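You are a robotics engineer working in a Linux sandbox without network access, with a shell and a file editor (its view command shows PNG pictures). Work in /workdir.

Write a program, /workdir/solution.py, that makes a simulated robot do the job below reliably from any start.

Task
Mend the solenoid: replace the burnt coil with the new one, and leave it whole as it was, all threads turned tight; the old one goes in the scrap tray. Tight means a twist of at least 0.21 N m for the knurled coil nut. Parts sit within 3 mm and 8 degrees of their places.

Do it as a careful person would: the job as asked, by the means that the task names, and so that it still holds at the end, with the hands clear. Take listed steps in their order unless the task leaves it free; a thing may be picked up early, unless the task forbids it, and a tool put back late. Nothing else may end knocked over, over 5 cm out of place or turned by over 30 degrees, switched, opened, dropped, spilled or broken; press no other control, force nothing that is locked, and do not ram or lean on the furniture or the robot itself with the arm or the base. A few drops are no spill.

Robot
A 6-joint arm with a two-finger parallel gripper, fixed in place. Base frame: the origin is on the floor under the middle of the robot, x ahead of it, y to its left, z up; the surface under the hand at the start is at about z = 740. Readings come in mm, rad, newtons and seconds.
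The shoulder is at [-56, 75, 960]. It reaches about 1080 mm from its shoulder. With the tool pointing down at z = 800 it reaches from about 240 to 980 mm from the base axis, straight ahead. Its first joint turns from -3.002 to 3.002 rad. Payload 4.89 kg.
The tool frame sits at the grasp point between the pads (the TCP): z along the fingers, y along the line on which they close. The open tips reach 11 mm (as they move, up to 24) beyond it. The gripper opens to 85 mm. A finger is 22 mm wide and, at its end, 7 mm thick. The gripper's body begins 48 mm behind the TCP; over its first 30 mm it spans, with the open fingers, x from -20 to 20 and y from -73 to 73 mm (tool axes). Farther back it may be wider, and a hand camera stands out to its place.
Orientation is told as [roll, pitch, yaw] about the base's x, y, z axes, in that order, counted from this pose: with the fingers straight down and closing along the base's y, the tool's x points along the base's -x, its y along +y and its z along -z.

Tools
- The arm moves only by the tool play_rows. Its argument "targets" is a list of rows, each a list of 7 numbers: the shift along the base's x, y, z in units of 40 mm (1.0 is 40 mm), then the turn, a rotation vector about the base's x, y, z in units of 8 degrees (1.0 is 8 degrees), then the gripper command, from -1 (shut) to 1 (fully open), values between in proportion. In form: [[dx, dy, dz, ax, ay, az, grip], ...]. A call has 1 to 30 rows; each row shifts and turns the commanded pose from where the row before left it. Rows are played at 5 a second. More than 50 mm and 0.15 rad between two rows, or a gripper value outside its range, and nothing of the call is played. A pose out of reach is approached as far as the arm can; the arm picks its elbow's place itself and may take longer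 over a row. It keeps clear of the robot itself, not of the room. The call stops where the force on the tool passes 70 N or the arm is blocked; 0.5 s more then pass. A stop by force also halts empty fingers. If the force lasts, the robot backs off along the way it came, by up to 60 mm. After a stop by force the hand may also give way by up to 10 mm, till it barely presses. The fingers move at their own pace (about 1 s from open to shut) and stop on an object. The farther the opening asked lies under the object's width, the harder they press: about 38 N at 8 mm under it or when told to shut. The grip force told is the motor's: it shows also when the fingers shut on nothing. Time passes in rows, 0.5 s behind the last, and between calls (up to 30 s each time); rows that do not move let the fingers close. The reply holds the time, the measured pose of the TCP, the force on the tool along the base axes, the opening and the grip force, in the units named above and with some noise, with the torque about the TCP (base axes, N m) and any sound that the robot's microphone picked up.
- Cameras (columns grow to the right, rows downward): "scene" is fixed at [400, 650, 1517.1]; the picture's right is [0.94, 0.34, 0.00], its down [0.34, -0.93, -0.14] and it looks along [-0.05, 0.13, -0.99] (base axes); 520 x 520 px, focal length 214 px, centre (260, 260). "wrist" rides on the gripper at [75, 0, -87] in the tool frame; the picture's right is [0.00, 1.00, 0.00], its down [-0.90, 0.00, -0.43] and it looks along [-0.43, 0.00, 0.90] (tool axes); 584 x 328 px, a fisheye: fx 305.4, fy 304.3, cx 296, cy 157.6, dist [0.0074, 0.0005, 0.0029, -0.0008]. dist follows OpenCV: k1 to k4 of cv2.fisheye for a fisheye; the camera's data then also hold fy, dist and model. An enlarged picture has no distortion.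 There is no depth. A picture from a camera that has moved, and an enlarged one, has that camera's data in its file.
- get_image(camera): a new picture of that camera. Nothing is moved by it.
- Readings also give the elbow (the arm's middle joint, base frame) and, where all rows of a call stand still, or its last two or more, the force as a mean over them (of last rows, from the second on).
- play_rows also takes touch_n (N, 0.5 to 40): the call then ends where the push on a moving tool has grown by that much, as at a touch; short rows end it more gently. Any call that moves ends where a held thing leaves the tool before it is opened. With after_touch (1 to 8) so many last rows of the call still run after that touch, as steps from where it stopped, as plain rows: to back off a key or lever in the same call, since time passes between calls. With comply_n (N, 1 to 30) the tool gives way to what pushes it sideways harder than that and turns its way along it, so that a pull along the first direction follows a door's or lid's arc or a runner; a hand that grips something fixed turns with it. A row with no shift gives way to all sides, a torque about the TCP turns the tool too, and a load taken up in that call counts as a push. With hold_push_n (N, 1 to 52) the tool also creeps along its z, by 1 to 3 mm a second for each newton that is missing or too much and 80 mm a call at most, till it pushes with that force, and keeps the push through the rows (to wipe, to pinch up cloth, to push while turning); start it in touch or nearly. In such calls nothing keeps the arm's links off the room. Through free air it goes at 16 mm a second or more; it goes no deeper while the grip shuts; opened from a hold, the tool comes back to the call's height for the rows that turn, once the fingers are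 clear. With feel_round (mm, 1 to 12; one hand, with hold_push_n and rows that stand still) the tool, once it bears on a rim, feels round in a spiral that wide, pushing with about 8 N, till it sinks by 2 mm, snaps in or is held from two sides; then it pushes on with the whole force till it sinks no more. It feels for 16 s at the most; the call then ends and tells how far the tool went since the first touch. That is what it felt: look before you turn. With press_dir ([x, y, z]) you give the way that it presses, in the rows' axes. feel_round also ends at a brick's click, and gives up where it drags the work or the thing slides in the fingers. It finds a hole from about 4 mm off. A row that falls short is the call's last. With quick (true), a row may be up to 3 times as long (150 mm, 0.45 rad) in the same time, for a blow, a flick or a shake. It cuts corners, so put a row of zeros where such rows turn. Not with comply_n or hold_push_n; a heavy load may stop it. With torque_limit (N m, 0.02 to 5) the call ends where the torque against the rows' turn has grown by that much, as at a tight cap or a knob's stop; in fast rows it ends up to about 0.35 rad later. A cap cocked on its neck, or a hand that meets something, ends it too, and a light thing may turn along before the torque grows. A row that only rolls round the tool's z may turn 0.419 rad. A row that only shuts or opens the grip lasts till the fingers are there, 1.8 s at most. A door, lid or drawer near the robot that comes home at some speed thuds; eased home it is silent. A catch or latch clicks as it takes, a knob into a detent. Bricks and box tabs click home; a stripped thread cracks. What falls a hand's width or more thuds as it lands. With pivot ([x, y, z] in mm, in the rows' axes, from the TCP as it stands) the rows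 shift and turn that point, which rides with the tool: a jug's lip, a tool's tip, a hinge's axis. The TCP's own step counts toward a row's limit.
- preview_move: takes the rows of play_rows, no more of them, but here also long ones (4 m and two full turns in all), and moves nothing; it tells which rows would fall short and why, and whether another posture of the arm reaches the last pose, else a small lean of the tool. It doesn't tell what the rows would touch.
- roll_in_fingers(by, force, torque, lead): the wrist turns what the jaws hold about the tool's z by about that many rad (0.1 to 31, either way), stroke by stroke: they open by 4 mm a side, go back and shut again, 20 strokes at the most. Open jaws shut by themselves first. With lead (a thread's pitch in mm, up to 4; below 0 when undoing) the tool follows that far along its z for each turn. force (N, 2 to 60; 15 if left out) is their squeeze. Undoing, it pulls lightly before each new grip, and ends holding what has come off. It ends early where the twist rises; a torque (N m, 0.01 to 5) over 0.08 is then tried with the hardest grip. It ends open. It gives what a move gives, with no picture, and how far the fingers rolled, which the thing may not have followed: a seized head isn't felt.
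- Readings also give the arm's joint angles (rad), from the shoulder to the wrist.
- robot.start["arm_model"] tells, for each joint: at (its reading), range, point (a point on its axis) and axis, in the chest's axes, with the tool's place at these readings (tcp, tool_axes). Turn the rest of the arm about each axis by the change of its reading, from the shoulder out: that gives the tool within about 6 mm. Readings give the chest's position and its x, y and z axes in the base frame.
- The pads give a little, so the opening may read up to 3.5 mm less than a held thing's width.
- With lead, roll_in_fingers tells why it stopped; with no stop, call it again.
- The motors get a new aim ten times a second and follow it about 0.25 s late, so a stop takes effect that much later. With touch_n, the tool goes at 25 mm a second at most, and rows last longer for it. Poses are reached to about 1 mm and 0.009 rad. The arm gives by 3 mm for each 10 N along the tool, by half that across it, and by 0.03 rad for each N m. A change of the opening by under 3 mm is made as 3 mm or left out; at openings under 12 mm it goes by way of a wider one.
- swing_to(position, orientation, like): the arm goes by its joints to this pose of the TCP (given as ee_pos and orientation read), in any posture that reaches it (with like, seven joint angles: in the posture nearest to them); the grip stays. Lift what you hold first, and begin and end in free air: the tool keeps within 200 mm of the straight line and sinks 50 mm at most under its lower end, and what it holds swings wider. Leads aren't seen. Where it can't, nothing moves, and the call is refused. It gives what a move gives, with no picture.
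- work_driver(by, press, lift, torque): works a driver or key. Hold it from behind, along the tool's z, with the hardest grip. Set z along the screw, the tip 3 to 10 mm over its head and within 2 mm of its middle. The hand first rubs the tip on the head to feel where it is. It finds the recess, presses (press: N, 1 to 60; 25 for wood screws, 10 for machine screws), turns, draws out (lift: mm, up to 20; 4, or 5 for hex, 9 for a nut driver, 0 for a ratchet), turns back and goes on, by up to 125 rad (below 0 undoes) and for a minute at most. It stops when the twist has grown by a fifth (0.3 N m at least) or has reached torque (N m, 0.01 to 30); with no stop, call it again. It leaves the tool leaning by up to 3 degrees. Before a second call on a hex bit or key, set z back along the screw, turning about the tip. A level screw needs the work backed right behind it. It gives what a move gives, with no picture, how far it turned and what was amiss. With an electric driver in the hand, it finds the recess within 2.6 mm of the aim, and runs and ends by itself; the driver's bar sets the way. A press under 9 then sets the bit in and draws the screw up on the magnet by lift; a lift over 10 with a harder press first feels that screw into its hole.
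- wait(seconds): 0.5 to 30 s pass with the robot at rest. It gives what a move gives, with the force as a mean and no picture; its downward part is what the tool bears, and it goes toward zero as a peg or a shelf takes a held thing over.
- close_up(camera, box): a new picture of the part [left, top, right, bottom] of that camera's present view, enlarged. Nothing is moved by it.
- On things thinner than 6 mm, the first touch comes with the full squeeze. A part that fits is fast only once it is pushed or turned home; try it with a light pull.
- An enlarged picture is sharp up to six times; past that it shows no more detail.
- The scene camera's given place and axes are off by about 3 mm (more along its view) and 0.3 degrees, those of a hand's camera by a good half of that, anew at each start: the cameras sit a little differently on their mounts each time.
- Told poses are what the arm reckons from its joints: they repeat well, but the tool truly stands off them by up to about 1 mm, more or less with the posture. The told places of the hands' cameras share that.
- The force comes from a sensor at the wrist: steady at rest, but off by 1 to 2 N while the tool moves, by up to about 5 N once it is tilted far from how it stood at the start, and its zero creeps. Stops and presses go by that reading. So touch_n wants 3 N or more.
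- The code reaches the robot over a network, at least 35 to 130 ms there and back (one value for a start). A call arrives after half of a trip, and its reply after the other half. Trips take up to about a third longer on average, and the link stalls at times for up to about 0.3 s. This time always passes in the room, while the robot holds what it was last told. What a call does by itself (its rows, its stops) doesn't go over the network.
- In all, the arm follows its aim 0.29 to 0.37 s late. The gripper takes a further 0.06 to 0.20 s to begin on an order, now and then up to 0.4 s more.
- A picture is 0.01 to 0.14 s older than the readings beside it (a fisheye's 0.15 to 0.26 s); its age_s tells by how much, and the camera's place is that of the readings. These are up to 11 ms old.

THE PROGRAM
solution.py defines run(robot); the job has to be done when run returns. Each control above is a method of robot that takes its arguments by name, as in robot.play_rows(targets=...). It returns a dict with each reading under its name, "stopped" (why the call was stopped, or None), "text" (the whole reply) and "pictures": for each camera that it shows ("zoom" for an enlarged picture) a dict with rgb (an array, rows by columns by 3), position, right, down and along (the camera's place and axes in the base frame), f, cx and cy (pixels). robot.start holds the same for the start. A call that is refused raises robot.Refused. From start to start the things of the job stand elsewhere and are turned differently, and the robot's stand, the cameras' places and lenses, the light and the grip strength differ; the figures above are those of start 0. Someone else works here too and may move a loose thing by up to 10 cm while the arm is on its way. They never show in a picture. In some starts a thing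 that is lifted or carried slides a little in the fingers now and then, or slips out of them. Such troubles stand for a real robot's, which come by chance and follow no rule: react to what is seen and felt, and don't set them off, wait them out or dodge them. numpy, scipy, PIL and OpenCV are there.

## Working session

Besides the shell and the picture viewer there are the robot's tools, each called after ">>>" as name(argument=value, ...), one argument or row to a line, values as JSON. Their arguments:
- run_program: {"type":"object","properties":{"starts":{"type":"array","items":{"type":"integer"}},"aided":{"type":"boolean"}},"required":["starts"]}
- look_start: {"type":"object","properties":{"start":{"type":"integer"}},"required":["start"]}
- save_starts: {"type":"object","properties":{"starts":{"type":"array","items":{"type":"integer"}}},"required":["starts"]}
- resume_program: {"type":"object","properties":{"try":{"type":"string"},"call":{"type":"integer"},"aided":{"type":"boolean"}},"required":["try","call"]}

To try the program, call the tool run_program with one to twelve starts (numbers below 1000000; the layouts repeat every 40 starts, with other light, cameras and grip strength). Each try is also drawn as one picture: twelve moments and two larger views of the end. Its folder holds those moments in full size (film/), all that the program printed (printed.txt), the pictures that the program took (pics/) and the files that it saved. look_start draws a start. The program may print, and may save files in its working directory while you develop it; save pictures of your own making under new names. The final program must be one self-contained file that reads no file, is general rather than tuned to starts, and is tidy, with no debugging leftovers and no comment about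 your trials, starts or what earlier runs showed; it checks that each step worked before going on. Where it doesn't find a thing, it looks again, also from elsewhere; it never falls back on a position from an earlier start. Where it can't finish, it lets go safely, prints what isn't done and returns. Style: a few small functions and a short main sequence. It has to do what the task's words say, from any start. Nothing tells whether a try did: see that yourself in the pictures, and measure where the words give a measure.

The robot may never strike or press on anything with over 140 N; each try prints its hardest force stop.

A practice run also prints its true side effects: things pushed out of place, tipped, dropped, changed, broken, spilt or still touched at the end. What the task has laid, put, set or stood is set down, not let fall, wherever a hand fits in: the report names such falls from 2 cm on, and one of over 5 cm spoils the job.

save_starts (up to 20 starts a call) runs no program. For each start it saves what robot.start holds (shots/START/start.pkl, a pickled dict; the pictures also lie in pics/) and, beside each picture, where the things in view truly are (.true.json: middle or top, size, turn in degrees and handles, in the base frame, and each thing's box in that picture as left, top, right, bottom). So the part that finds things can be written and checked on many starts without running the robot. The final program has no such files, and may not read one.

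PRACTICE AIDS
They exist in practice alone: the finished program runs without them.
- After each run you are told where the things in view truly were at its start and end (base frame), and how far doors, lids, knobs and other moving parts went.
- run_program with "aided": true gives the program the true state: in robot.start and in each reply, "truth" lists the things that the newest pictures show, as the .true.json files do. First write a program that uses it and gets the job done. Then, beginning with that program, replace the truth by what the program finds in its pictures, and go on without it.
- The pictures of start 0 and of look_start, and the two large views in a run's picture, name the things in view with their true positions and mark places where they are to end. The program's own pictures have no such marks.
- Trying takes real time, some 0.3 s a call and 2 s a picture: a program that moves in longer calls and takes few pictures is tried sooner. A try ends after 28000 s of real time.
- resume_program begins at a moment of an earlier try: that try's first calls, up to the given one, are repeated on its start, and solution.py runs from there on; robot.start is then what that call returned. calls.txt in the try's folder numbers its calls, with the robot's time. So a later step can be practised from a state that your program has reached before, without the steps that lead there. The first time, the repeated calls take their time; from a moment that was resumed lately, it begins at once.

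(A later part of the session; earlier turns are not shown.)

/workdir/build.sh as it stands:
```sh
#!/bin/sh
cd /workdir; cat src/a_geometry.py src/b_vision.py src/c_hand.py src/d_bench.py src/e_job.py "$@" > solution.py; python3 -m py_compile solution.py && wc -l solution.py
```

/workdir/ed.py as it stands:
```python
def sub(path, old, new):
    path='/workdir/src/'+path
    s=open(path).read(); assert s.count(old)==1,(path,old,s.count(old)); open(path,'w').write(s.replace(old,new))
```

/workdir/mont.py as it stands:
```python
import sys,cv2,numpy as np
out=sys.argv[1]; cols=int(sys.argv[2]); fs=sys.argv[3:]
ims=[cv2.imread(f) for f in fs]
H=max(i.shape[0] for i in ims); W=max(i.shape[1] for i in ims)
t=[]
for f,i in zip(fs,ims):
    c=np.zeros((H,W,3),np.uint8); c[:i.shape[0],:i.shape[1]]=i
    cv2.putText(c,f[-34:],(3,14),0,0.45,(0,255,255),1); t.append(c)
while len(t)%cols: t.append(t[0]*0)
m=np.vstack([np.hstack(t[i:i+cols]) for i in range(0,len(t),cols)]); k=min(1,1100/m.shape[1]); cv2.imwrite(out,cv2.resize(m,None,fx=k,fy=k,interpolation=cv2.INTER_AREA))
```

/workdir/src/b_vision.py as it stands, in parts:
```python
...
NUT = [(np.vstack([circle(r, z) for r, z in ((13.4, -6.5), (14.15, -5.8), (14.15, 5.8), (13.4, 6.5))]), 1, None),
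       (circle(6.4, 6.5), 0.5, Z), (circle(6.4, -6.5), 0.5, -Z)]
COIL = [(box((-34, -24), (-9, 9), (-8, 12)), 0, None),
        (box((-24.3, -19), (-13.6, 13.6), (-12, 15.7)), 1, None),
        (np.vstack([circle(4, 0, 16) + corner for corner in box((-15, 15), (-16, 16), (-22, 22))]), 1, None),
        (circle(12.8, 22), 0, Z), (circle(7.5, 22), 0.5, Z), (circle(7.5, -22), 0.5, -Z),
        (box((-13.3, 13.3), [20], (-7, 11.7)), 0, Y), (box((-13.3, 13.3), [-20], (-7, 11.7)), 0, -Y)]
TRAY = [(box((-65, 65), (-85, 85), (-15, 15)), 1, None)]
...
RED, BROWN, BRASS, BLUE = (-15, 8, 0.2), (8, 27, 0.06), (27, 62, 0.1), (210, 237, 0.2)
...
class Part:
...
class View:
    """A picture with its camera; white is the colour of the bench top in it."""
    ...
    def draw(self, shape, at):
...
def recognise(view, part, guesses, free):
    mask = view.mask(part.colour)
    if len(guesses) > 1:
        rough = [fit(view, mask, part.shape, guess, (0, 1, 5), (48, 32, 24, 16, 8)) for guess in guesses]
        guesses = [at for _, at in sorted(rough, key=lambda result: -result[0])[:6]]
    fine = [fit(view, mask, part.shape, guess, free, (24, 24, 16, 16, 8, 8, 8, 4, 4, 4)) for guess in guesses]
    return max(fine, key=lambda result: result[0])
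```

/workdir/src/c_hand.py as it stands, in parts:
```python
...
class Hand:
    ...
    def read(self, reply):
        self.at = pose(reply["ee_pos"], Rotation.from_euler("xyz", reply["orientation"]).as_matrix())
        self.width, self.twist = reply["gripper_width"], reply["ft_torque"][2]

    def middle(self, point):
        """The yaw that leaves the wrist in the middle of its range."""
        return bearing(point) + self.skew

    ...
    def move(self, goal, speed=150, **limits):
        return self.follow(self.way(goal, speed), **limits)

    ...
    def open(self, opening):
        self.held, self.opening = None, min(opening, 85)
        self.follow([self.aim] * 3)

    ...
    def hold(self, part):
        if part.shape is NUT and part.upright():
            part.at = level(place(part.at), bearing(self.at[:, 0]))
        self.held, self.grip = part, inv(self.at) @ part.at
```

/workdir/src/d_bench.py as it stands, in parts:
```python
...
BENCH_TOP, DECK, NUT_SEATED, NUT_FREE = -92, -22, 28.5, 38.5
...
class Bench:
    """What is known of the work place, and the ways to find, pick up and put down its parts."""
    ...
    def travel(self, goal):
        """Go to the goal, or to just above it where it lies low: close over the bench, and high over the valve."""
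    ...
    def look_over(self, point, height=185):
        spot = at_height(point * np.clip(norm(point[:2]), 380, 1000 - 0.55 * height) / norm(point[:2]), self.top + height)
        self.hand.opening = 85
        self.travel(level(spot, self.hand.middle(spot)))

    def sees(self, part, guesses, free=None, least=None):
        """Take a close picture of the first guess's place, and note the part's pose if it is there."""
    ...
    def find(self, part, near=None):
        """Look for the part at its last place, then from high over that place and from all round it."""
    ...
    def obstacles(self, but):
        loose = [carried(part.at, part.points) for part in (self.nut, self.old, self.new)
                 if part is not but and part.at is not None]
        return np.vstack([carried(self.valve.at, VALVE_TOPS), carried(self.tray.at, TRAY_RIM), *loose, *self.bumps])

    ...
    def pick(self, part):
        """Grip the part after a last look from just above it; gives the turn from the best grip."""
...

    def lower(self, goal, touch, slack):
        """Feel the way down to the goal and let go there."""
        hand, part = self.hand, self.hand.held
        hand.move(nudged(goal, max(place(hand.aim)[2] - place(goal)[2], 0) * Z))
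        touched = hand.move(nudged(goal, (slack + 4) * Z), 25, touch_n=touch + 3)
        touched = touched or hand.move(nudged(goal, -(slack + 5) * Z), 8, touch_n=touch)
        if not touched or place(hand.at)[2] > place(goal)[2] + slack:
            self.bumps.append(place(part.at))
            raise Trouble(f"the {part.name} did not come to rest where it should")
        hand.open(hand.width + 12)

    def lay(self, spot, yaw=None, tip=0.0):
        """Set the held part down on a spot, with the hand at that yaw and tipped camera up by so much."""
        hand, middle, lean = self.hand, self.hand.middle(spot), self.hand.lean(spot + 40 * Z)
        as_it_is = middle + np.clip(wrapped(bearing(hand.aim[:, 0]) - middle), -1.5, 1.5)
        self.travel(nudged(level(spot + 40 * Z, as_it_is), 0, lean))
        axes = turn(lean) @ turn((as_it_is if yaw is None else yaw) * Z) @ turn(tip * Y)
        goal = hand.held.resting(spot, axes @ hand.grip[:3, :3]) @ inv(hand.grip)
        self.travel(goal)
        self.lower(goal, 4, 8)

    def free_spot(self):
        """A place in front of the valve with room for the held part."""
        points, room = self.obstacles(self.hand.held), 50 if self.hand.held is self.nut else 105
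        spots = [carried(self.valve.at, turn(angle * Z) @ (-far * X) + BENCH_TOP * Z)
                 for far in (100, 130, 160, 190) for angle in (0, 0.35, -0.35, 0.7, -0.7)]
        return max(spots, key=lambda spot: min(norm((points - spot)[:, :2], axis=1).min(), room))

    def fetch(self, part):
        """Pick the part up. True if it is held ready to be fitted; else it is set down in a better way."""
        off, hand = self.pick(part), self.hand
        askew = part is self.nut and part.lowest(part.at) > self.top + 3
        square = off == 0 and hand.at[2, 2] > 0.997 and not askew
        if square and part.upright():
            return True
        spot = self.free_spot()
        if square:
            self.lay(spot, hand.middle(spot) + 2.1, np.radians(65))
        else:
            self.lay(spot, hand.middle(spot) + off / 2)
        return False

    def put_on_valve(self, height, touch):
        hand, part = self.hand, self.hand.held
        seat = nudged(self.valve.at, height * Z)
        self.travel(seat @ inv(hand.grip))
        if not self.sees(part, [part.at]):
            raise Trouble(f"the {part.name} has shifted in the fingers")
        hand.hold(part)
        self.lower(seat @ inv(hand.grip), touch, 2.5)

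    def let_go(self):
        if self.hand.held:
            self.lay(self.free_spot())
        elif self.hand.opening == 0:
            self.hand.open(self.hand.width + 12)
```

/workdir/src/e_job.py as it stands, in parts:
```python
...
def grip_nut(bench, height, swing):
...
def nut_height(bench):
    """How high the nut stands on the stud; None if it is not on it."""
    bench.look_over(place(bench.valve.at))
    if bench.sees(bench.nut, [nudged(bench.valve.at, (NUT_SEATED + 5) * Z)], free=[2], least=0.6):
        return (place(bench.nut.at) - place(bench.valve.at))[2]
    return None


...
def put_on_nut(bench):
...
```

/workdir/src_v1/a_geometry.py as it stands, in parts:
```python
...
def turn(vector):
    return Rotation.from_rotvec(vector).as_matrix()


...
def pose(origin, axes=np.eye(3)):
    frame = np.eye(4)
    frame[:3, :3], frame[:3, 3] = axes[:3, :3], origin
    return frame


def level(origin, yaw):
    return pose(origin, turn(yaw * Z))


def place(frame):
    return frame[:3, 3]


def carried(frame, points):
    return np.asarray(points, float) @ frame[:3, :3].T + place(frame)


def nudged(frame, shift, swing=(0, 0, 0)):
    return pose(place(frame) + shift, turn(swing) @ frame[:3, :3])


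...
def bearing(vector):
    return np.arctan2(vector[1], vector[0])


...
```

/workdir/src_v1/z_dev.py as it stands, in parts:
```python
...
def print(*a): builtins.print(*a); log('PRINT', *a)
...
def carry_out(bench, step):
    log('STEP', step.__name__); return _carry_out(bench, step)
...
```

```bash
cd /workdir && python3 - <<'E'
from ed import sub
sub('d_bench.py','''        self.hand.opening = 85
        self.travel(level(spot, self.hand.middle(spot)))
''','''        self.travel(level(spot, self.hand.middle(spot)))
        self.hand.opening = 85
''')
sub('d_bench.py','hand.middle(spot) + 2.1,','hand.middle(spot) - 1.8,')
sub('d_bench.py','''        points, room = self.obstacles(self.hand.held), 50 if self.hand.held is self.nut else 105
''','''        points = self.obstacles(self.hand.held)
''')
sub('d_bench.py','''for far in (100, 130, 160, 190) for angle in (0, 0.35, -0.35, 0.7, -0.7)]''','''for far in (130, 160, 190) for angle in (0, -0.35, 0.35, -0.7, 0.7, -1)]''')
sub('d_bench.py','.min(), room))','.min(), 80))')
sub('d_bench.py','''    def lower(self, goal, touch, slack):''','''    def lower(self, goal, touch):''')
sub('d_bench.py','''        touched = hand.move(nudged(goal, (slack + 4) * Z), 25, touch_n=touch + 3)
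        touched = touched or hand.move(nudged(goal, -(slack + 5) * Z), 8, touch_n=touch)
        if not touched or place(hand.at)[2] > place(goal)[2] + slack:''','''        touched = hand.move(nudged(goal, 8 * Z), 25, touch_n=touch + 3)
        touched = touched or hand.move(nudged(goal, -12 * Z), 8, touch_n=touch)
        if not touched or place(hand.at)[2] > place(goal)[2] + 18:''')
sub('d_bench.py','self.lower(goal, 4, 8)','self.lower(goal, 4)')
sub('d_bench.py','touch, 2.5)','touch)')
E
cat > src/z_stress.py <<'E'
def toss(bench, part, rng):
    hand = bench.hand
    for _ in range(4):
        try:
            bench.let_go()
            if part is bench.nut and nut_height(bench) is not None:
                grip_nut(bench, NUT_FREE, 0); bench.nut.at = nudged(hand.at, -20 * Z); hand.hold(part)
            else:
                bench.find(part); bench.pick(part)
            a, d = rng.uniform(-2.2, 1.2), rng.uniform(15, 120)
            p = carried(bench.valve.at, turn(a * Z) @ (-d * X) + BENCH_TOP * Z)
            bench.travel(level(p, hand.middle(p) + rng.uniform(-1.2, 1.2)))
            hand.move(nudged(hand.aim, 8 * Z, hand.aim[:3, 1] * rng.uniform(-0.6, 0.6)))
            hand.open(hand.width + 20); bench.robot.wait(seconds=4)
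            hand.move(level(place(hand.aim), bearing(hand.aim[:, 0])))
            print(f'TOSS {part.name} from {d:.0f} mm'); return
        except Trouble as t: print('toss:', t)
def seat_nut(bench):
    if nut_height(bench) is not None: return True
    return put_on_nut(bench)
def _run(robot):
    bench = Bench(robot); rng = np.random.default_rng(int(sum(robot.start['ee_pos']) * 10))
    ok = all(carry_out(bench, s) for s in (find_parts, take_off_nut))
    for part, step, n in ((bench.old, scrap_old_coil, 1), (bench.new, fit_new_coil, 3), (bench.nut, seat_nut, 4)):
        for i in range(n):
            if ok: toss(bench, part, rng); t = ROBOT.t; ok = carry_out(bench, step); print('RECOVERED' if ok else 'LOST', round(ROBOT.t - t))
    carry_out(bench, withdraw)
E
./build.sh src/z_dev.py src/z_stress.py
```

```text
706 solution.py
```

>>> run_program(
  starts=[11,12,13,1],
  aided=true,
)

```text
start 11: the program ran to its end; ended at 792 s after 482 calls; force stops 0; side effects: sv coil on the floor; picture: runs/021_start11/film.png
truly, at the start (base frame, mm): new coil middle [476.0, 580.0, 762.0], turned 60.0 degrees; knurled coil nut middle [643.0, 502.0, 860.0], turned -45.0 degrees; burnt coil middle [638.0, 497.0, 832.0], turned -45.0 degrees; scrap tray top [806.0, 368.0, 744.0], turned -45.0 degrees
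truly, at the end (base frame, mm): new coil middle [-651.0, 362.0, 20.0], turned 72.0 degrees; knurled coil nut middle [552.0, 408.0, 746.0], turned 27.0 degrees; burnt coil middle [798.0, 367.0, 766.0], turned 90.0 degrees; scrap tray top [806.0, 368.0, 744.0], turned -45.0 degrees
TOSS burnt coil from 92 mm
RECOVERED 57
TOSS new coil from 78 mm
fit_new_coil: the new coil is not to be seen
fit_new_coil: the new coil is not to be seen
fit_new_coil: the new coil is not to be seen
fit_new_coil: the new coil is not to be seen
LOST 404
calls 482 time 791.7

start 12: the program ran to its end; ended at 313 s after 147 calls; force stops 0; side effects: none; picture: runs/021_start12/film.png
truly, at the start (base frame, mm): new coil middle [410.0, 687.0, 762.0], turned -172.0 degrees; knurled coil nut middle [537.0, 608.0, 860.0], turned -45.0 degrees; burnt coil middle [532.0, 603.0, 832.0], turned -45.0 degrees; scrap tray top [700.0, 474.0, 744.0], turned -45.0 degrees
truly, at the end (base frame, mm): new coil middle [398.0, 689.0, 762.0], turned -178.0 degrees; knurled coil nut middle [445.0, 517.0, 746.0], turned 30.0 degrees; burnt coil middle [443.0, 662.0, 760.0], turned -37.0 degrees; scrap tray top [700.0, 474.0, 744.0], turned -45.0 degrees
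TOSS burnt coil from 106 mm
scrap_old_coil: the burnt coil is no longer there
scrap_old_coil: row 2 steps farther than a row can; nothing moved
scrap_old_coil: row 2 steps farther than a row can; nothing moved
scrap_old_coil: row 2 steps farther than a row can; nothing moved
scrap_old_coil: row 2 steps farther than a row can; nothing moved
LOST 26
calls 147 time 313.0

start 13: the program ran to its end; ended at 1174 s after 693 calls; force stops 0; side effects: sv coil on the floor; sv coil was dropped, not set down; picture: runs/021_start13/film.png
truly, at the start (base frame, mm): new coil middle [378.0, 883.0, 762.0], turned -151.0 degrees; knurled coil nut middle [573.0, 643.0, 860.0], turned -45.0 degrees; burnt coil middle [567.0, 638.0, 832.0], turned -45.0 degrees; scrap tray top [735.0, 509.0, 744.0], turned -45.0 degrees
truly, at the end (base frame, mm): new coil middle [69.0, -675.0, 20.0], turned -77.0 degrees; knurled coil nut middle [474.0, 556.0, 746.0], turned 31.0 degrees; burnt coil middle [733.0, 518.0, 764.0], turned 73.0 degrees; scrap tray top [736.0, 509.0, 744.0], turned -45.0 degrees
TOSS burnt coil from 110 mm
RECOVERED 73
TOSS new coil from 106 mm
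fit_new_coil: the new coil is no longer there
RECOVERED 134
TOSS new coil from 57 mm
RECOVERED 156
TOSS new coil from 50 mm
fit_new_coil: the new coil is not to be seen
fit_new_coil: the new coil is not to be seen
fit_new_coil: the new coil is not to be seen
fit_new_coil: the new coil is not to be seen
LOST 413
calls 693 time 1173.7

start 1: the program ran to its end; ended at 1322 s after 917 calls; force stops 0; side effects: sv nut on the floor; sv burnt was dropped, not set down; sv nut was dropped, not set down; sv coil was dropped, not set down; picture: runs/021_start1/film.png
truly, at the start (base frame, mm): new coil middle [478.0, 689.0, 762.0], turned 47.0 degrees; burnt coil middle [638.0, 638.0, 832.0], turned -45.0 degrees; scrap tray top [806.0, 509.0, 744.0], turned -45.0 degrees
truly, at the end (base frame, mm): new coil middle [638.0, 639.0, 832.0], turned -45.0 degrees; burnt coil middle [800.0, 508.0, 766.0], turned 107.0 degrees; scrap tray top [806.0, 509.0, 744.0], turned -45.0 degrees; scrap tray middle [806.0, 509.0, 755.0], turned -45.0 degrees
TOSS burnt coil from 56 mm
RECOVERED 54
TOSS new coil from 76 mm
fit_new_coil: the new coil is no longer there
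RECOVERED 110
TOSS new coil from 82 mm
RECOVERED 119
TOSS new coil from 58 mm
RECOVERED 125
TOSS coil nut from 43 mm
RECOVERED 88
TOSS coil nut from 55 mm
RECOVERED 49
TOSS coil nut from 18 mm
seat_nut: the coil nut is not to be seen
seat_nut: the coil nut is not to be seen
seat_nut: the coil nut is not to be seen
seat_nut: the coil nut is not to be seen
LOST 322
calls 917 time 1322.0
```

```bash
cd /workdir && cat > falls.py <<'E'
import re,sys,numpy as np,ast
c,s=np.cos(np.pi/4),np.sin(np.pi/4)
vf=lambda p,v:np.round([(p[0]-v[0])*c+(p[1]-v[1])*s,-(p[0]-v[0])*s+(p[1]-v[1])*c,p[2]]).astype(int).tolist()
for d in sys.argv[1:]:
    L=open(d+'/log.txt').read().split('\n'); v=None
    for i,l in enumerate(L):
        m=re.match(r'SEES valve 0\.[89]\d+ (\[.*?\])',l)
        if m: v=ast.literal_eval(m[1])
        m=re.match(r'PRINT TOSS (.*) from',l) or re.match(r'PRINT .*: the (.*) slipped',l)
        if m:
            at=[re.search(r'-> (\[.*?\]) (\[.*?\])',k) for k in L[i-3:i]]; at=[a for a in at if a][-1]; p=ast.literal_eval(at[1]); end='?'
            for k in L[i:]:
                n=re.match(r'SEES '+m[1]+r' ([\d.]+) (\[.*?\]).*err (\[.*?\]) true yaw \S+ tilt (\S+)',k)
                if n: q=np.array(ast.literal_eval(n[2]))-ast.literal_eval(n[3]); end=f'{vf(q,v)} tilt {n[4]} moved {np.hypot(*(q-p)[:2]):.0f}'; break
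                if 'not to be seen' in k: break
            print(d[5:], 'toss' if 'TOSS' in l else 'slip', m[1], vf(p,v), '->', end)
E
python3 falls.py runs/021* runs/016* runs/015* runs/014_start5; grep -B14 -m1 "REFUSED" runs/021_start12/log.txt | cut -c1-200
```

```text
021_start1 toss burnt coil [-53, 17, 924] -> [21, -210, 766] tilt 180 moved 239
021_start1 toss new coil [28, 69, 888] -> [5, 219, 762] tilt 53 moved 152
021_start1 toss new coil [-47, -67, 878] -> [-131, -207, 764] tilt 90 moved 163
021_start1 toss new coil [2, 58, 923] -> [-128, 415, 761] tilt 90 moved 379
021_start1 toss coil nut [-42, 1, 918] -> [-73, 216, 754] tilt 90 moved 217
021_start1 toss coil nut [-19, 51, 913] -> [-166, 82, 746] tilt 0 moved 150
021_start1 toss coil nut [-17, 2, 918] -> [508, 1243, 14] tilt 90 moved 1348
021_start11 toss burnt coil [-19, 89, 861] -> [36, 248, 762] tilt 180 moved 168
021_start11 toss new coil [-77, -13, 888] -> [-1013, 825, 20] tilt 90 moved 1257
021_start12 toss burnt coil [49, 93, 835] -> [-32, 112, 760] tilt 90 moved 83
021_start13 toss burnt coil [-94, -58, 835] -> [-215, 40, 759] tilt 90 moved 156
021_start13 toss new coil [-49, -95, 836] -> [-125, 94, 760] tilt 90 moved 204
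021_start13 toss new coil [-50, -29, 922] -> [-184, -150, 759] tilt 90 moved 181
021_start13 toss new coil [-42, -27, 922] -> [-1291, -582, 21] tilt 90 moved 1367
016_start3 slip coil nut [-123, -45, 822] -> [-113, -42, 746] tilt 0 moved 10
016_start3 slip new coil [-55, 17, 914] -> [-74, -14, 760] tilt 90 moved 37
016_start3 slip new coil [-172, 57, 828] -> [-71, -78, 767] tilt 90 moved 168
016_start3 slip new coil [-180, 64, 824] -> [-185, 123, 764] tilt 180 moved 60
016_start6 slip new coil [-161, 68, 817] -> [-161, 69, 762] tilt 0 moved 1
016_start7 slip coil nut [-75, -41, 806] -> [-70, -57, 746] tilt 0 moved 17
015_start0 slip coil nut [-151, 77, 822] -> [-154, 81, 746] tilt 0 moved 5
015_start0 slip coil nut [-95, 48, 856] -> [-125, 78, 754] tilt 90 moved 43
015_start0 slip coil nut [-125, 79, 796] -> [-133, 57, 747] tilt 180 moved 24
015_start3 slip burnt coil [1, -1, 904] -> [0, -1, 832] tilt 0 moved 2
015_start3 slip burnt coil [0, -1, 885] -> [1, -1, 832] tilt 0 moved 1
015_start3 slip burnt coil [1, -1, 888] -> [0, -1, 832] tilt 0 moved 1
015_start5 slip coil nut [-100, -2, 829] -> [-99, -2, 746] tilt 0 moved 1
015_start6 slip coil nut [-99, 1, 831] -> [-104, -1, 746] tilt 0 moved 6
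015_start6 slip burnt coil [3, 1, 922] -> [2, 4, 832] tilt 0 moved 3
015_start6 slip new coil [-159, 76, 832] -> [-175, 63, 762] tilt 0 moved 21
015_start6 slip coil nut [-105, -4, 804] -> [-104, -2, 746] tilt 0 moved 2
014_start5 slip new coil [26, 62, 906] -> [157, 130, 767] tilt 180 moved 148
 #132 297.8 n=2 d=[0.0, 0.0, 0.0] r=[-0.0, -0.0, 0.0]  -> [479.5, 671.5, 1060.1] [0.002, -0.002, 0.787] F[-0.23, -0.06, -0.55] T-0.01 w85.2 g0.1 
 #133 get_image {'camera': 'wrist'}
 #134 298.9 n=2 d=[0.0, 0.0, 0.0] r=[0.0, 0.0, 0.0]  -> [479.5, 671.5, 1060.2] [0.002, -0.002, 0.787] F[-0.21, -0.08, -0.57] T-0.01 w85.2 g0.1 
 #135 close_up {'camera': 'wrist', 'box': [252, 2, 350, 100]}
SEES burnt coil 0.920 [440.5, 655.5, 760.7] yaw -125.4 z-axis [-0.81, 0.58, -0.01] err [1.8, -0.4, 0.7] true yaw -37.0 tilt 90 cpu 1.7
 #136 302.6 n=6 d=[-38.8, -15.7, -134.9] r=[-0.0, -0.0, 0.03]  -> [440.3, 655.4, 925.5] [-0.005, 0.0, 0.819] F[0.1, 0.1, 0.0] T0.0 w85.2 g0.1 
 #137 303.7 n=2 d=[0.0, 0.0, 0.0] r=[-0.0, 0.0, -0.0]  -> [440.4, 655.5, 925.5] [-0.005, 0.0, 0.819] F[-0.11, -0.04, -0.14] T0.01 w85.2 g0.0 
 #138 close_up {'camera': 'wrist', 'box': [223, 37, 368, 182]}
SEES burnt coil 0.943 [440.2, 655.9, 760.2] yaw -125.1 z-axis [-0.82, 0.58, 0.0] err [1.6, 0.1, 0.3] true yaw -37.0 tilt 90 cpu 1.6
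 #140 308.3 n=11 d=[4.1, 6.6, -106.6] r=[0.0, 0.0, -1.43]  -> [444.3, 662.6, 819.0] [-0.002, 0.0, -0.614] F[-0.4, -0.4, -0.2] T0.0 w65.3 g0.0 
 #141 309.4 n=2 d=[0.0, 0.0, 0.0] r=[0.0, 0.0, 0.0]  -> [444.3, 662.7, 819.2] [0.0, 0.0, -0.613] F[-0.29, -0.14, -0.22] T0.0 w65.3 g0.1 
 #142 close_up {'camera': 'wrist', 'box': [165, 50, 396, 281]}
SEES burnt coil 0.733 [452.1, 648.6, 748.7] yaw -119.3 z-axis [-0.79, 0.5, -0.36] err [12.7, -7.0, -10.3] true yaw -37.0 tilt 90 cpu 0.1
PRINT scrap_old_coil: the burnt coil is no longer there
 #143 REFUSED play_rows row 2 steps farther than a row can; nothing moved
```

```bash
cd /workdir && for s in 12 13 1; do grep -B2 "PRINT.*no longer" runs/021_start$s/log.txt | grep -v PRINT | cut -c1-150; done; f=""; for s in 12 13 1; do n=$(grep -B2 "PRINT.*no longer" runs/021_start$s/log.txt | grep -o "#[0-9]*" | head -1 | tr -d '#'); f="$f runs/021_start$s/s$n.jpg"; done; python3 mont.py v/a.png 3 $f; grep -h SEES runs/021*/log.txt | awk '{for(i=2;i<=NF;i++) if($i ~ /^-?[0-9]\.[0-9][0-9][0-9]$/){s=$i;break}; if(s>0.6&&s<0.9) print}' | cut -c1-140 | grep -v "tray\|coil nut 0.[678].*0.0, 0.0, 1.0. err .-\?[012]\." | head -24
```

```text
 #142 close_up {'camera': 'wrist', 'box': [165, 50, 396, 281]}
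SEES burnt coil 0.733 [452.1, 648.6, 748.7] yaw -119.3 z-axis [-0.79, 0.5, -0.36] err [12.7, -7.0, -10.3] true yaw -37.0 tilt 90 cpu 0.1
 #251 close_up {'camera': 'wrist', 'box': [179, 49, 414, 284]}
SEES new coil 0.808 [426.4, 609.3, 763.9] yaw 125.3 z-axis [-0.04, 0.05, 1.0] err [1.7, -1.8, 2.3] true yaw 36.0 tilt 0 cpu 0.1
 #213 close_up {'camera': 'wrist', 'box': [179, 51, 412, 284]}
SEES new coil 0.076 [516.9, 591.9, 718.7] yaw -68.9 z-axis [-0.3, 0.51, 0.81] err [60.7, 29.6, -47.7] true yaw -148.0 tilt 0 cpu 0.1
SEES valve 0.887 [644.3, 646.1, 830.9] yaw 44.7 z-axis [0.0, 0.0, 1.0] err [1.0, 2.8, -1.1] true yaw -45.0 tilt 0 cpu 0.5
SEES coil nut 0.603 [604.2, 636.2, 827.4] yaw 46.2 z-axis [0.0, 0.0, 1.0] err [136.2, 52.2, 81.4] true yaw -16.0 tilt 0 cpu 0.5
SEES coil nut 0.619 [619.4, 645.1, 776.5] yaw -76.3 z-axis [0.0, 0.0, 1.0] err [151.4, 61.1, 30.5] true yaw -16.0 tilt 0 cpu 0.5
SEES coil nut 0.601 [616.6, 629.3, 811.6] yaw 38.0 z-axis [0.79, 0.62, 0.0] err [492.6, -1252.7, 797.6] true yaw -68.0 tilt 90 cpu 0.5
SEES coil nut 0.649 [636.6, 584.4, 860.6] yaw -52.8 z-axis [0.6, -0.8, 0.0]  cpu 0.5
SEES coil nut 0.749 [794.4, 724.0, 790.1] yaw 132.7 z-axis [-0.68, 0.73, 0.0]  cpu 0.5
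SEES coil nut 0.605 [594.9, 633.7, 848.7] yaw 157.4 z-axis [-0.92, 0.38, 0.0]  cpu 0.5
SEES coil nut 0.613 [587.8, 640.4, 839.2] yaw -62.5 z-axis [0.0, 0.0, 1.0]  cpu 0.6
SEES coil nut 0.611 [611.4, 575.0, 863.5] yaw -54.3 z-axis [0.58, -0.81, 0.0]  cpu 0.5
SEES coil nut 0.634 [635.4, 601.1, 798.0] yaw 124.2 z-axis [-0.56, 0.83, 0.0]  cpu 0.5
SEES coil nut 0.602 [803.2, 731.2, 789.2] yaw 108.2 z-axis [-0.31, 0.95, 0.0]  cpu 0.5
SEES coil nut 0.749 [754.1, 772.3, 798.0] yaw 134.0 z-axis [-0.69, 0.72, 0.0]  cpu 0.6
SEES coil nut 0.669 [760.8, 783.4, 786.8] yaw 153.4 z-axis [-0.89, 0.45, 0.0]  cpu 0.5
SEES coil nut 0.670 [791.1, 719.9, 797.7] yaw 129.8 z-axis [-0.64, 0.77, 0.0]  cpu 0.5
SEES coil nut 0.652 [636.4, 583.0, 863.4] yaw -52.4 z-axis [0.61, -0.79, 0.0]  cpu 0.6
SEES coil nut 0.607 [592.6, 631.7, 854.1] yaw 157.9 z-axis [-0.93, 0.38, 0.0]  cpu 0.6
SEES coil nut 0.758 [791.7, 721.2, 796.8] yaw -53.4 z-axis [0.6, -0.8, 0.0]  cpu 0.6
SEES coil nut 0.605 [610.6, 573.6, 866.2] yaw 123.9 z-axis [-0.56, 0.83, 0.0]  cpu 0.6
SEES coil nut 0.752 [754.5, 772.3, 798.0] yaw 134.5 z-axis [-0.7, 0.71, 0.0]  cpu 0.6
SEES coil nut 0.675 [762.8, 788.2, 782.2] yaw 152.4 z-axis [-0.89, 0.46, 0.0]  cpu 0.6
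SEES coil nut 0.609 [616.0, 629.1, 812.2] yaw 37.8 z-axis [0.79, 0.61, 0.0]  cpu 0.6
SEES coil nut 0.619 [795.5, 722.2, 792.0] yaw 131.4 z-axis [-0.66, 0.75, 0.0]  cpu 0.5
SEES coil nut 0.653 [636.8, 584.8, 856.8] yaw 127.6 z-axis [-0.61, 0.79, 0.0]  cpu 0.5
SEES coil nut 0.610 [592.5, 632.1, 854.1] yaw 157.6 z-axis [-0.92, 0.38, 0.0]  cpu 0.6
```

View /workdir/v/a.png

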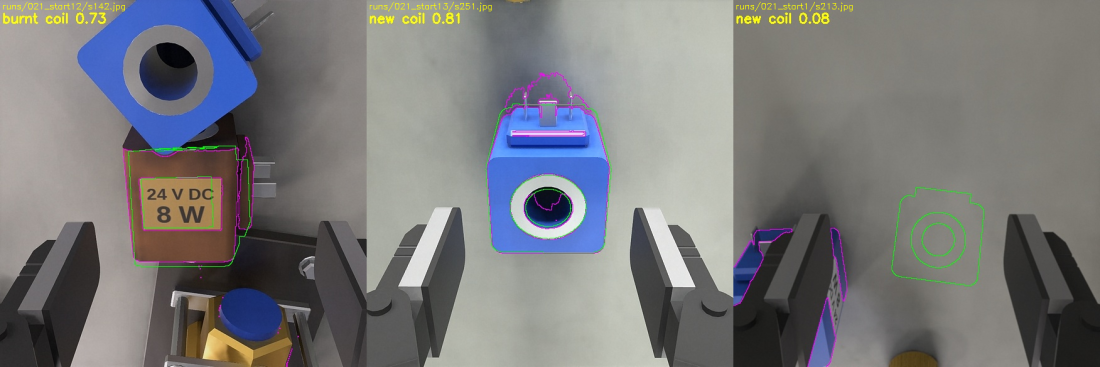

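```bash
cd /workdir && cat runs/021_start13/pics/$(ls runs/021_start13/pics | grep zoom.json | head -1) | head -c 600; echo; cat > mkset.py <<'E'
import re,sys,glob,json,pickle,ast,numpy as np,cv2
out=[]
for d in sys.argv[1:]:
    L=open(d+'/log.txt').read().split('\n')
    zs=sorted(glob.glob(d+'/pics/*_zoom.png'),key=lambda f:int(f.split('/')[-1].split('_')[0]))
    ws=sorted(glob.glob(d+'/pics/*_wrist.png'),key=lambda f:int(f.split('/')[-1].split('_')[0]))
    white=np.median(cv2.imread(ws[2])[:,:,::-1],axis=(0,1)); S=[l for l in L if l.startswith('SEES')]
    if len(S)!=len(zs): print(d,len(S),len(zs))
    for l,f in zip(S,zs):
        m=re.match(r'SEES (.*?) (-?[\d.]+) (\[.*?\]) yaw (\S+) z-axis (\[.*?\]) (?:err (\[.*?\]))?',l)
        if m[6] and float(m[2])>0.55 and np.linalg.norm(ast.literal_eval(m[6]))<25:
            out.append(dict(f=f,name=m[1],score=float(m[2]),p=ast.literal_eval(m[3]),yaw=float(m[4]),z=ast.literal_eval(m[5]),err=ast.literal_eval(m[6]),white=white))
pickle.dump(out,open('set.pkl','wb'))
for n in sorted({o['name'] for o in out}):
    s=[o['score'] for o in out if o['name']==n]; print(n,len(s),np.round(np.percentile(s,[0,2,5,10,25,50,90]),2))
E
python3 mkset.py runs/015* runs/016* runs/021*
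```

```text
{"position": [599.0, 453.9, 1146.7], "right": [-0.3868, 0.9221, 0.0012], "down": [0.8339, 0.3493, 0.4273], "along": [0.3936, 0.1662, -0.9042], "f": 841.7, "cx": 304.8, "cy": 365.7, "age_s": 0.195}
burnt coil 64 [0.73 0.88 0.9  0.92 0.93 0.93 0.94]
coil nut 138 [0.77 0.78 0.8  0.9  0.96 0.98 0.99]
new coil 161 [0.81 0.88 0.91 0.94 0.95 0.96 0.97]
scrap tray 66 [0.83 0.84 0.84 0.86 0.94 0.96 0.97]
valve 64 [0.87 0.88 0.88 0.89 0.9  0.91 0.92]
```

```bash
cd /workdir && cat > ev.py <<'E'
import pickle,json,sys,numpy as np,cv2
exec(open('src/a_geometry.py').read()+open('src/b_vision.py').read())
S=pickle.load(open('set.pkl','rb'))
def part_of(n):
    return {'valve':Part('v',BROWN,COIL+[(NUT[0][0]+28.5*Z,0,None)],(0,1,2,5)),'coil nut':Part('n',BRASS,NUT,(0,1,2,5)),'burnt coil':Part('o',BROWN,COIL,range(6)),'new coil':Part('c',BLUE,COIL,range(6)),'scrap tray':Part('t',RED,TRAY,(0,1,5))}[n]
def load(o):
    pic=json.load(open(o['f'][:-3]+'json')); pic['rgb']=cv2.imread(o['f'])[:,:,::-1]
    z=np.array(o['z']);z=z/norm(z); x=turn(np.radians(o['yaw'])*Z)@X; x=x-(x@z)*z
    return View(pic,o['white']),(pose(o['p'],np.c_[x/norm(x),np.cross(z,x/norm(x)),z]) if norm(x)>0.5 else None)
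E
cat > t8.py <<'E'
exec(open('ev.py').read())
for name in ('new coil','burnt coil','valve','coil nut'):
    p=part_of(name); I=[];O=[]
    for o in [o for o in S if o['name']==name and o['score']>0.8][::2]:
        v,at=load(o)
        if at is None: continue
        s,at=recognise(v,p,[at],p.free)
        if s<0.78: continue
        d=v.draw(p.shape,at); full=v.draw([(a,1,None) for a,_,_ in p.shape],at)
        ins=cv2.erode(np.uint8(d==200),np.ones((9,9)))>0; out=(cv2.dilate(full,np.ones((41,41)))>0)&(cv2.dilate(full,np.ones((11,11)))==0)
        I.append(v.hsv[ins][::7]); O.append(v.hsv[out][::7])
    lo,hi,_=p.colour; print(name,len(I))
    A=np.vstack(I); print(' inside hue',np.round(np.percentile(A[:,0],[1,3,10,50,90,97,99])),'sat',np.round(np.percentile(A[:,1],[1,3,10,50]),2),'chroma',np.round(np.percentile(A[:,1]*A[:,2],[1,3,10,50]),3))
    for sat,ch in {'new coil':[(.18,.2),(.3,.2),(.38,.1),(.42,.1),(.46,.1),(.42,.05)],'coil nut':[(.18,.1),(.3,.1),(.3,.05),(.4,.05),(.18,.05)]}.get(name,[(.18,.06),(.18,.03),(.25,.03),(.3,.02),(.25,.015)]):
        f=lambda a:np.mean(((a[:,0]-lo)%360<hi-lo)&(a[:,1]>sat)&(a[:,1]*a[:,2]>ch))
        print('  ',sat,ch,'in min/5%/med',np.round(np.percentile([f(a) for a in I],[0,5,50]),2),'out med/95%/max',np.round(np.percentile([f(a) for a in O],[50,95,100]),3))
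E
python3 t8.py
```

```text
new coil 75
 inside hue [221. 222. 223. 224. 225. 226. 227.] sat [0.34 0.52 0.6  0.71] chroma [0.28  0.418 0.6   0.885]
   0.18 0.2 in min/5%/med [0.95 0.98 1.  ] out med/95%/max [0.    0.053 0.134]
   0.3 0.2 in min/5%/med [0.95 0.98 1.  ] out med/95%/max [0.    0.053 0.106]
   0.38 0.1 in min/5%/med [0.94 0.97 0.99] out med/95%/max [0.    0.051 0.102]
   0.42 0.1 in min/5%/med [0.94 0.97 0.99] out med/95%/max [0.    0.051 0.098]
   0.46 0.1 in min/5%/med [0.93 0.96 0.98] out med/95%/max [0.    0.049 0.097]
   0.42 0.05 in min/5%/med [0.94 0.97 0.99] out med/95%/max [0.    0.051 0.098]
burnt coil 32
 inside hue [ 14.  16.  19.  21.  23.  24. 200.] sat [0.04 0.24 0.31 0.38] chroma [0.028 0.089 0.152 0.247]
   0.18 0.06 in min/5%/med [0.96 0.97 0.97] out med/95%/max [0.    0.002 0.003]
   0.18 0.03 in min/5%/med [0.96 0.97 0.98] out med/95%/max [0.    0.002 0.008]
   0.25 0.03 in min/5%/med [0.94 0.95 0.96] out med/95%/max [0.    0.    0.003]
   0.3 0.02 in min/5%/med [0.87 0.9  0.92] out med/95%/max [0.    0.    0.002]
   0.25 0.015 in min/5%/med [0.95 0.95 0.96] out med/95%/max [0.    0.    0.003]
valve 32
 inside hue [16. 17. 19. 21. 23. 25. 28.] sat [0.06 0.25 0.3  0.36] chroma [0.056 0.109 0.141 0.2  ]
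   0.18 0.06 in min/5%/med [0.95 0.95 0.99] out med/95%/max [0.    0.003 0.003]
   0.18 0.03 in min/5%/med [0.95 0.95 0.99] out med/95%/max [0.    0.003 0.003]
   0.25 0.03 in min/5%/med [0.93 0.93 0.97] out med/95%/max [0.    0.001 0.001]
   0.3 0.02 in min/5%/med [0.84 0.85 0.91] out med/95%/max [0.    0.    0.001]
   0.25 0.015 in min/5%/med [0.93 0.93 0.97] out med/95%/max [0.    0.001 0.001]
coil nut 62
 inside hue [33. 35. 40. 43. 44. 45. 49.] sat [0.27 0.4  0.54 0.6 ] chroma [0.182 0.271 0.381 0.535]
   0.18 0.1 in min/5%/med [0.97 0.98 1.  ] out med/95%/max [0.    0.012 0.069]
   0.3 0.1 in min/5%/med [0.92 0.92 0.99] out med/95%/max [0.    0.006 0.066]
   0.3 0.05 in min/5%/med [0.92 0.92 0.99] out med/95%/max [0.    0.006 0.066]
   0.4 0.05 in min/5%/med [0.83 0.85 0.98] out med/95%/max [0.    0.002 0.062]
   0.18 0.05 in min/5%/med [0.98 0.98 1.  ] out med/95%/max [0.    0.019 0.094]
```

```bash
cd /workdir && cat > t9.py <<'E'
exec(open('ev.py').read())
def mk(sat,ch):
    def mask(self,colour):
        hue,s,v=cv2.split(self.hsv); lo,hi,_=colour
        c=s*v*((hue-lo)%360<hi-lo)*(s>sat)
        return np.float32(c>np.maximum(ch,0.5*cv2.dilate(c,np.ones((7,7)))))
    return mask
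for name,vs in (('new coil',[(.18,.2),(.35,.03),(.42,.03),(.48,.03)]),('burnt coil',[(.18,.06),(.18,.03),(.22,.02)]),('valve',[(.18,.06),(.18,.03),(.22,.02)]),('coil nut',[(.18,.1),(.18,.03),(.25,.03),(.3,.03)]),('scrap tray',[(.18,.2),(.4,.03)])):
    p=part_of(name); D=[(o,)+load(o) for o in S if o['name']==name]; D=[d for d in D if d[2] is not None]
    D=sorted(D,key=lambda d:d[0]['score']); D=D[:12]+D[12::3]
    for sat,ch in vs:
        View.mask=mk(sat,ch); R=[]
        for o,v,at in D:
            s,a=recognise(v,p,[at],p.free); R.append((s,np.degrees(np.arccos(min(1,abs(a[2,2])))) if abs(o['z'][2])>.99 else np.nan))
        R=np.array(R); print(name,sat,ch,'score',np.round(np.percentile(R[:,0],[0,5,15,50]),2),'tilt 50/90/max',np.round(np.nanpercentile(R[:,1],[50,90,100]),1))
E
python3 t9.py
```

```text
new coil 0.18 0.2 score [0.81 0.9  0.93 0.95] tilt 50/90/max [0.4 2.2 3.7]
new coil 0.35 0.03 score [0.84 0.91 0.93 0.95] tilt 50/90/max [0.4 1.8 3.2]
new coil 0.42 0.03 score [0.86 0.9  0.92 0.94] tilt 50/90/max [0.6 2.1 3.2]
new coil 0.48 0.03 score [0.87 0.88 0.9  0.92] tilt 50/90/max [1.1 3.1 4.1]
burnt coil 0.18 0.06 score [0.7  0.88 0.91 0.93] tilt 50/90/max [1.6 2.7 4.1]
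burnt coil 0.18 0.03 score [0.73 0.89 0.91 0.93] tilt 50/90/max [1.5 2.7 4.1]
burnt coil 0.22 0.02 score [0.73 0.88 0.9  0.92] tilt 50/90/max [1.9 2.9 4.3]
valve 0.18 0.06 score [0.87 0.88 0.88 0.9 ] tilt 50/90/max [0. 0. 0.]
valve 0.18 0.03 score [0.87 0.88 0.88 0.9 ] tilt 50/90/max [0. 0. 0.]
valve 0.22 0.02 score [0.86 0.87 0.88 0.9 ] tilt 50/90/max [0. 0. 0.]
coil nut 0.18 0.1 score [0.83 0.84 0.85 0.98] tilt 50/90/max [0. 0. 0.]
coil nut 0.18 0.03 score [0.83 0.84 0.85 0.98] tilt 50/90/max [0. 0. 0.]
coil nut 0.25 0.03 score [0.81 0.84 0.85 0.98] tilt 50/90/max [0. 0. 0.]
coil nut 0.3 0.03 score [0.81 0.83 0.84 0.97] tilt 50/90/max [0. 0. 0.]
scrap tray 0.18 0.2 score [0.82 0.84 0.85 0.95] tilt 50/90/max [0. 0. 0.]
scrap tray 0.4 0.03 score [0.82 0.84 0.85 0.95] tilt 50/90/max [0. 0. 0.]
```

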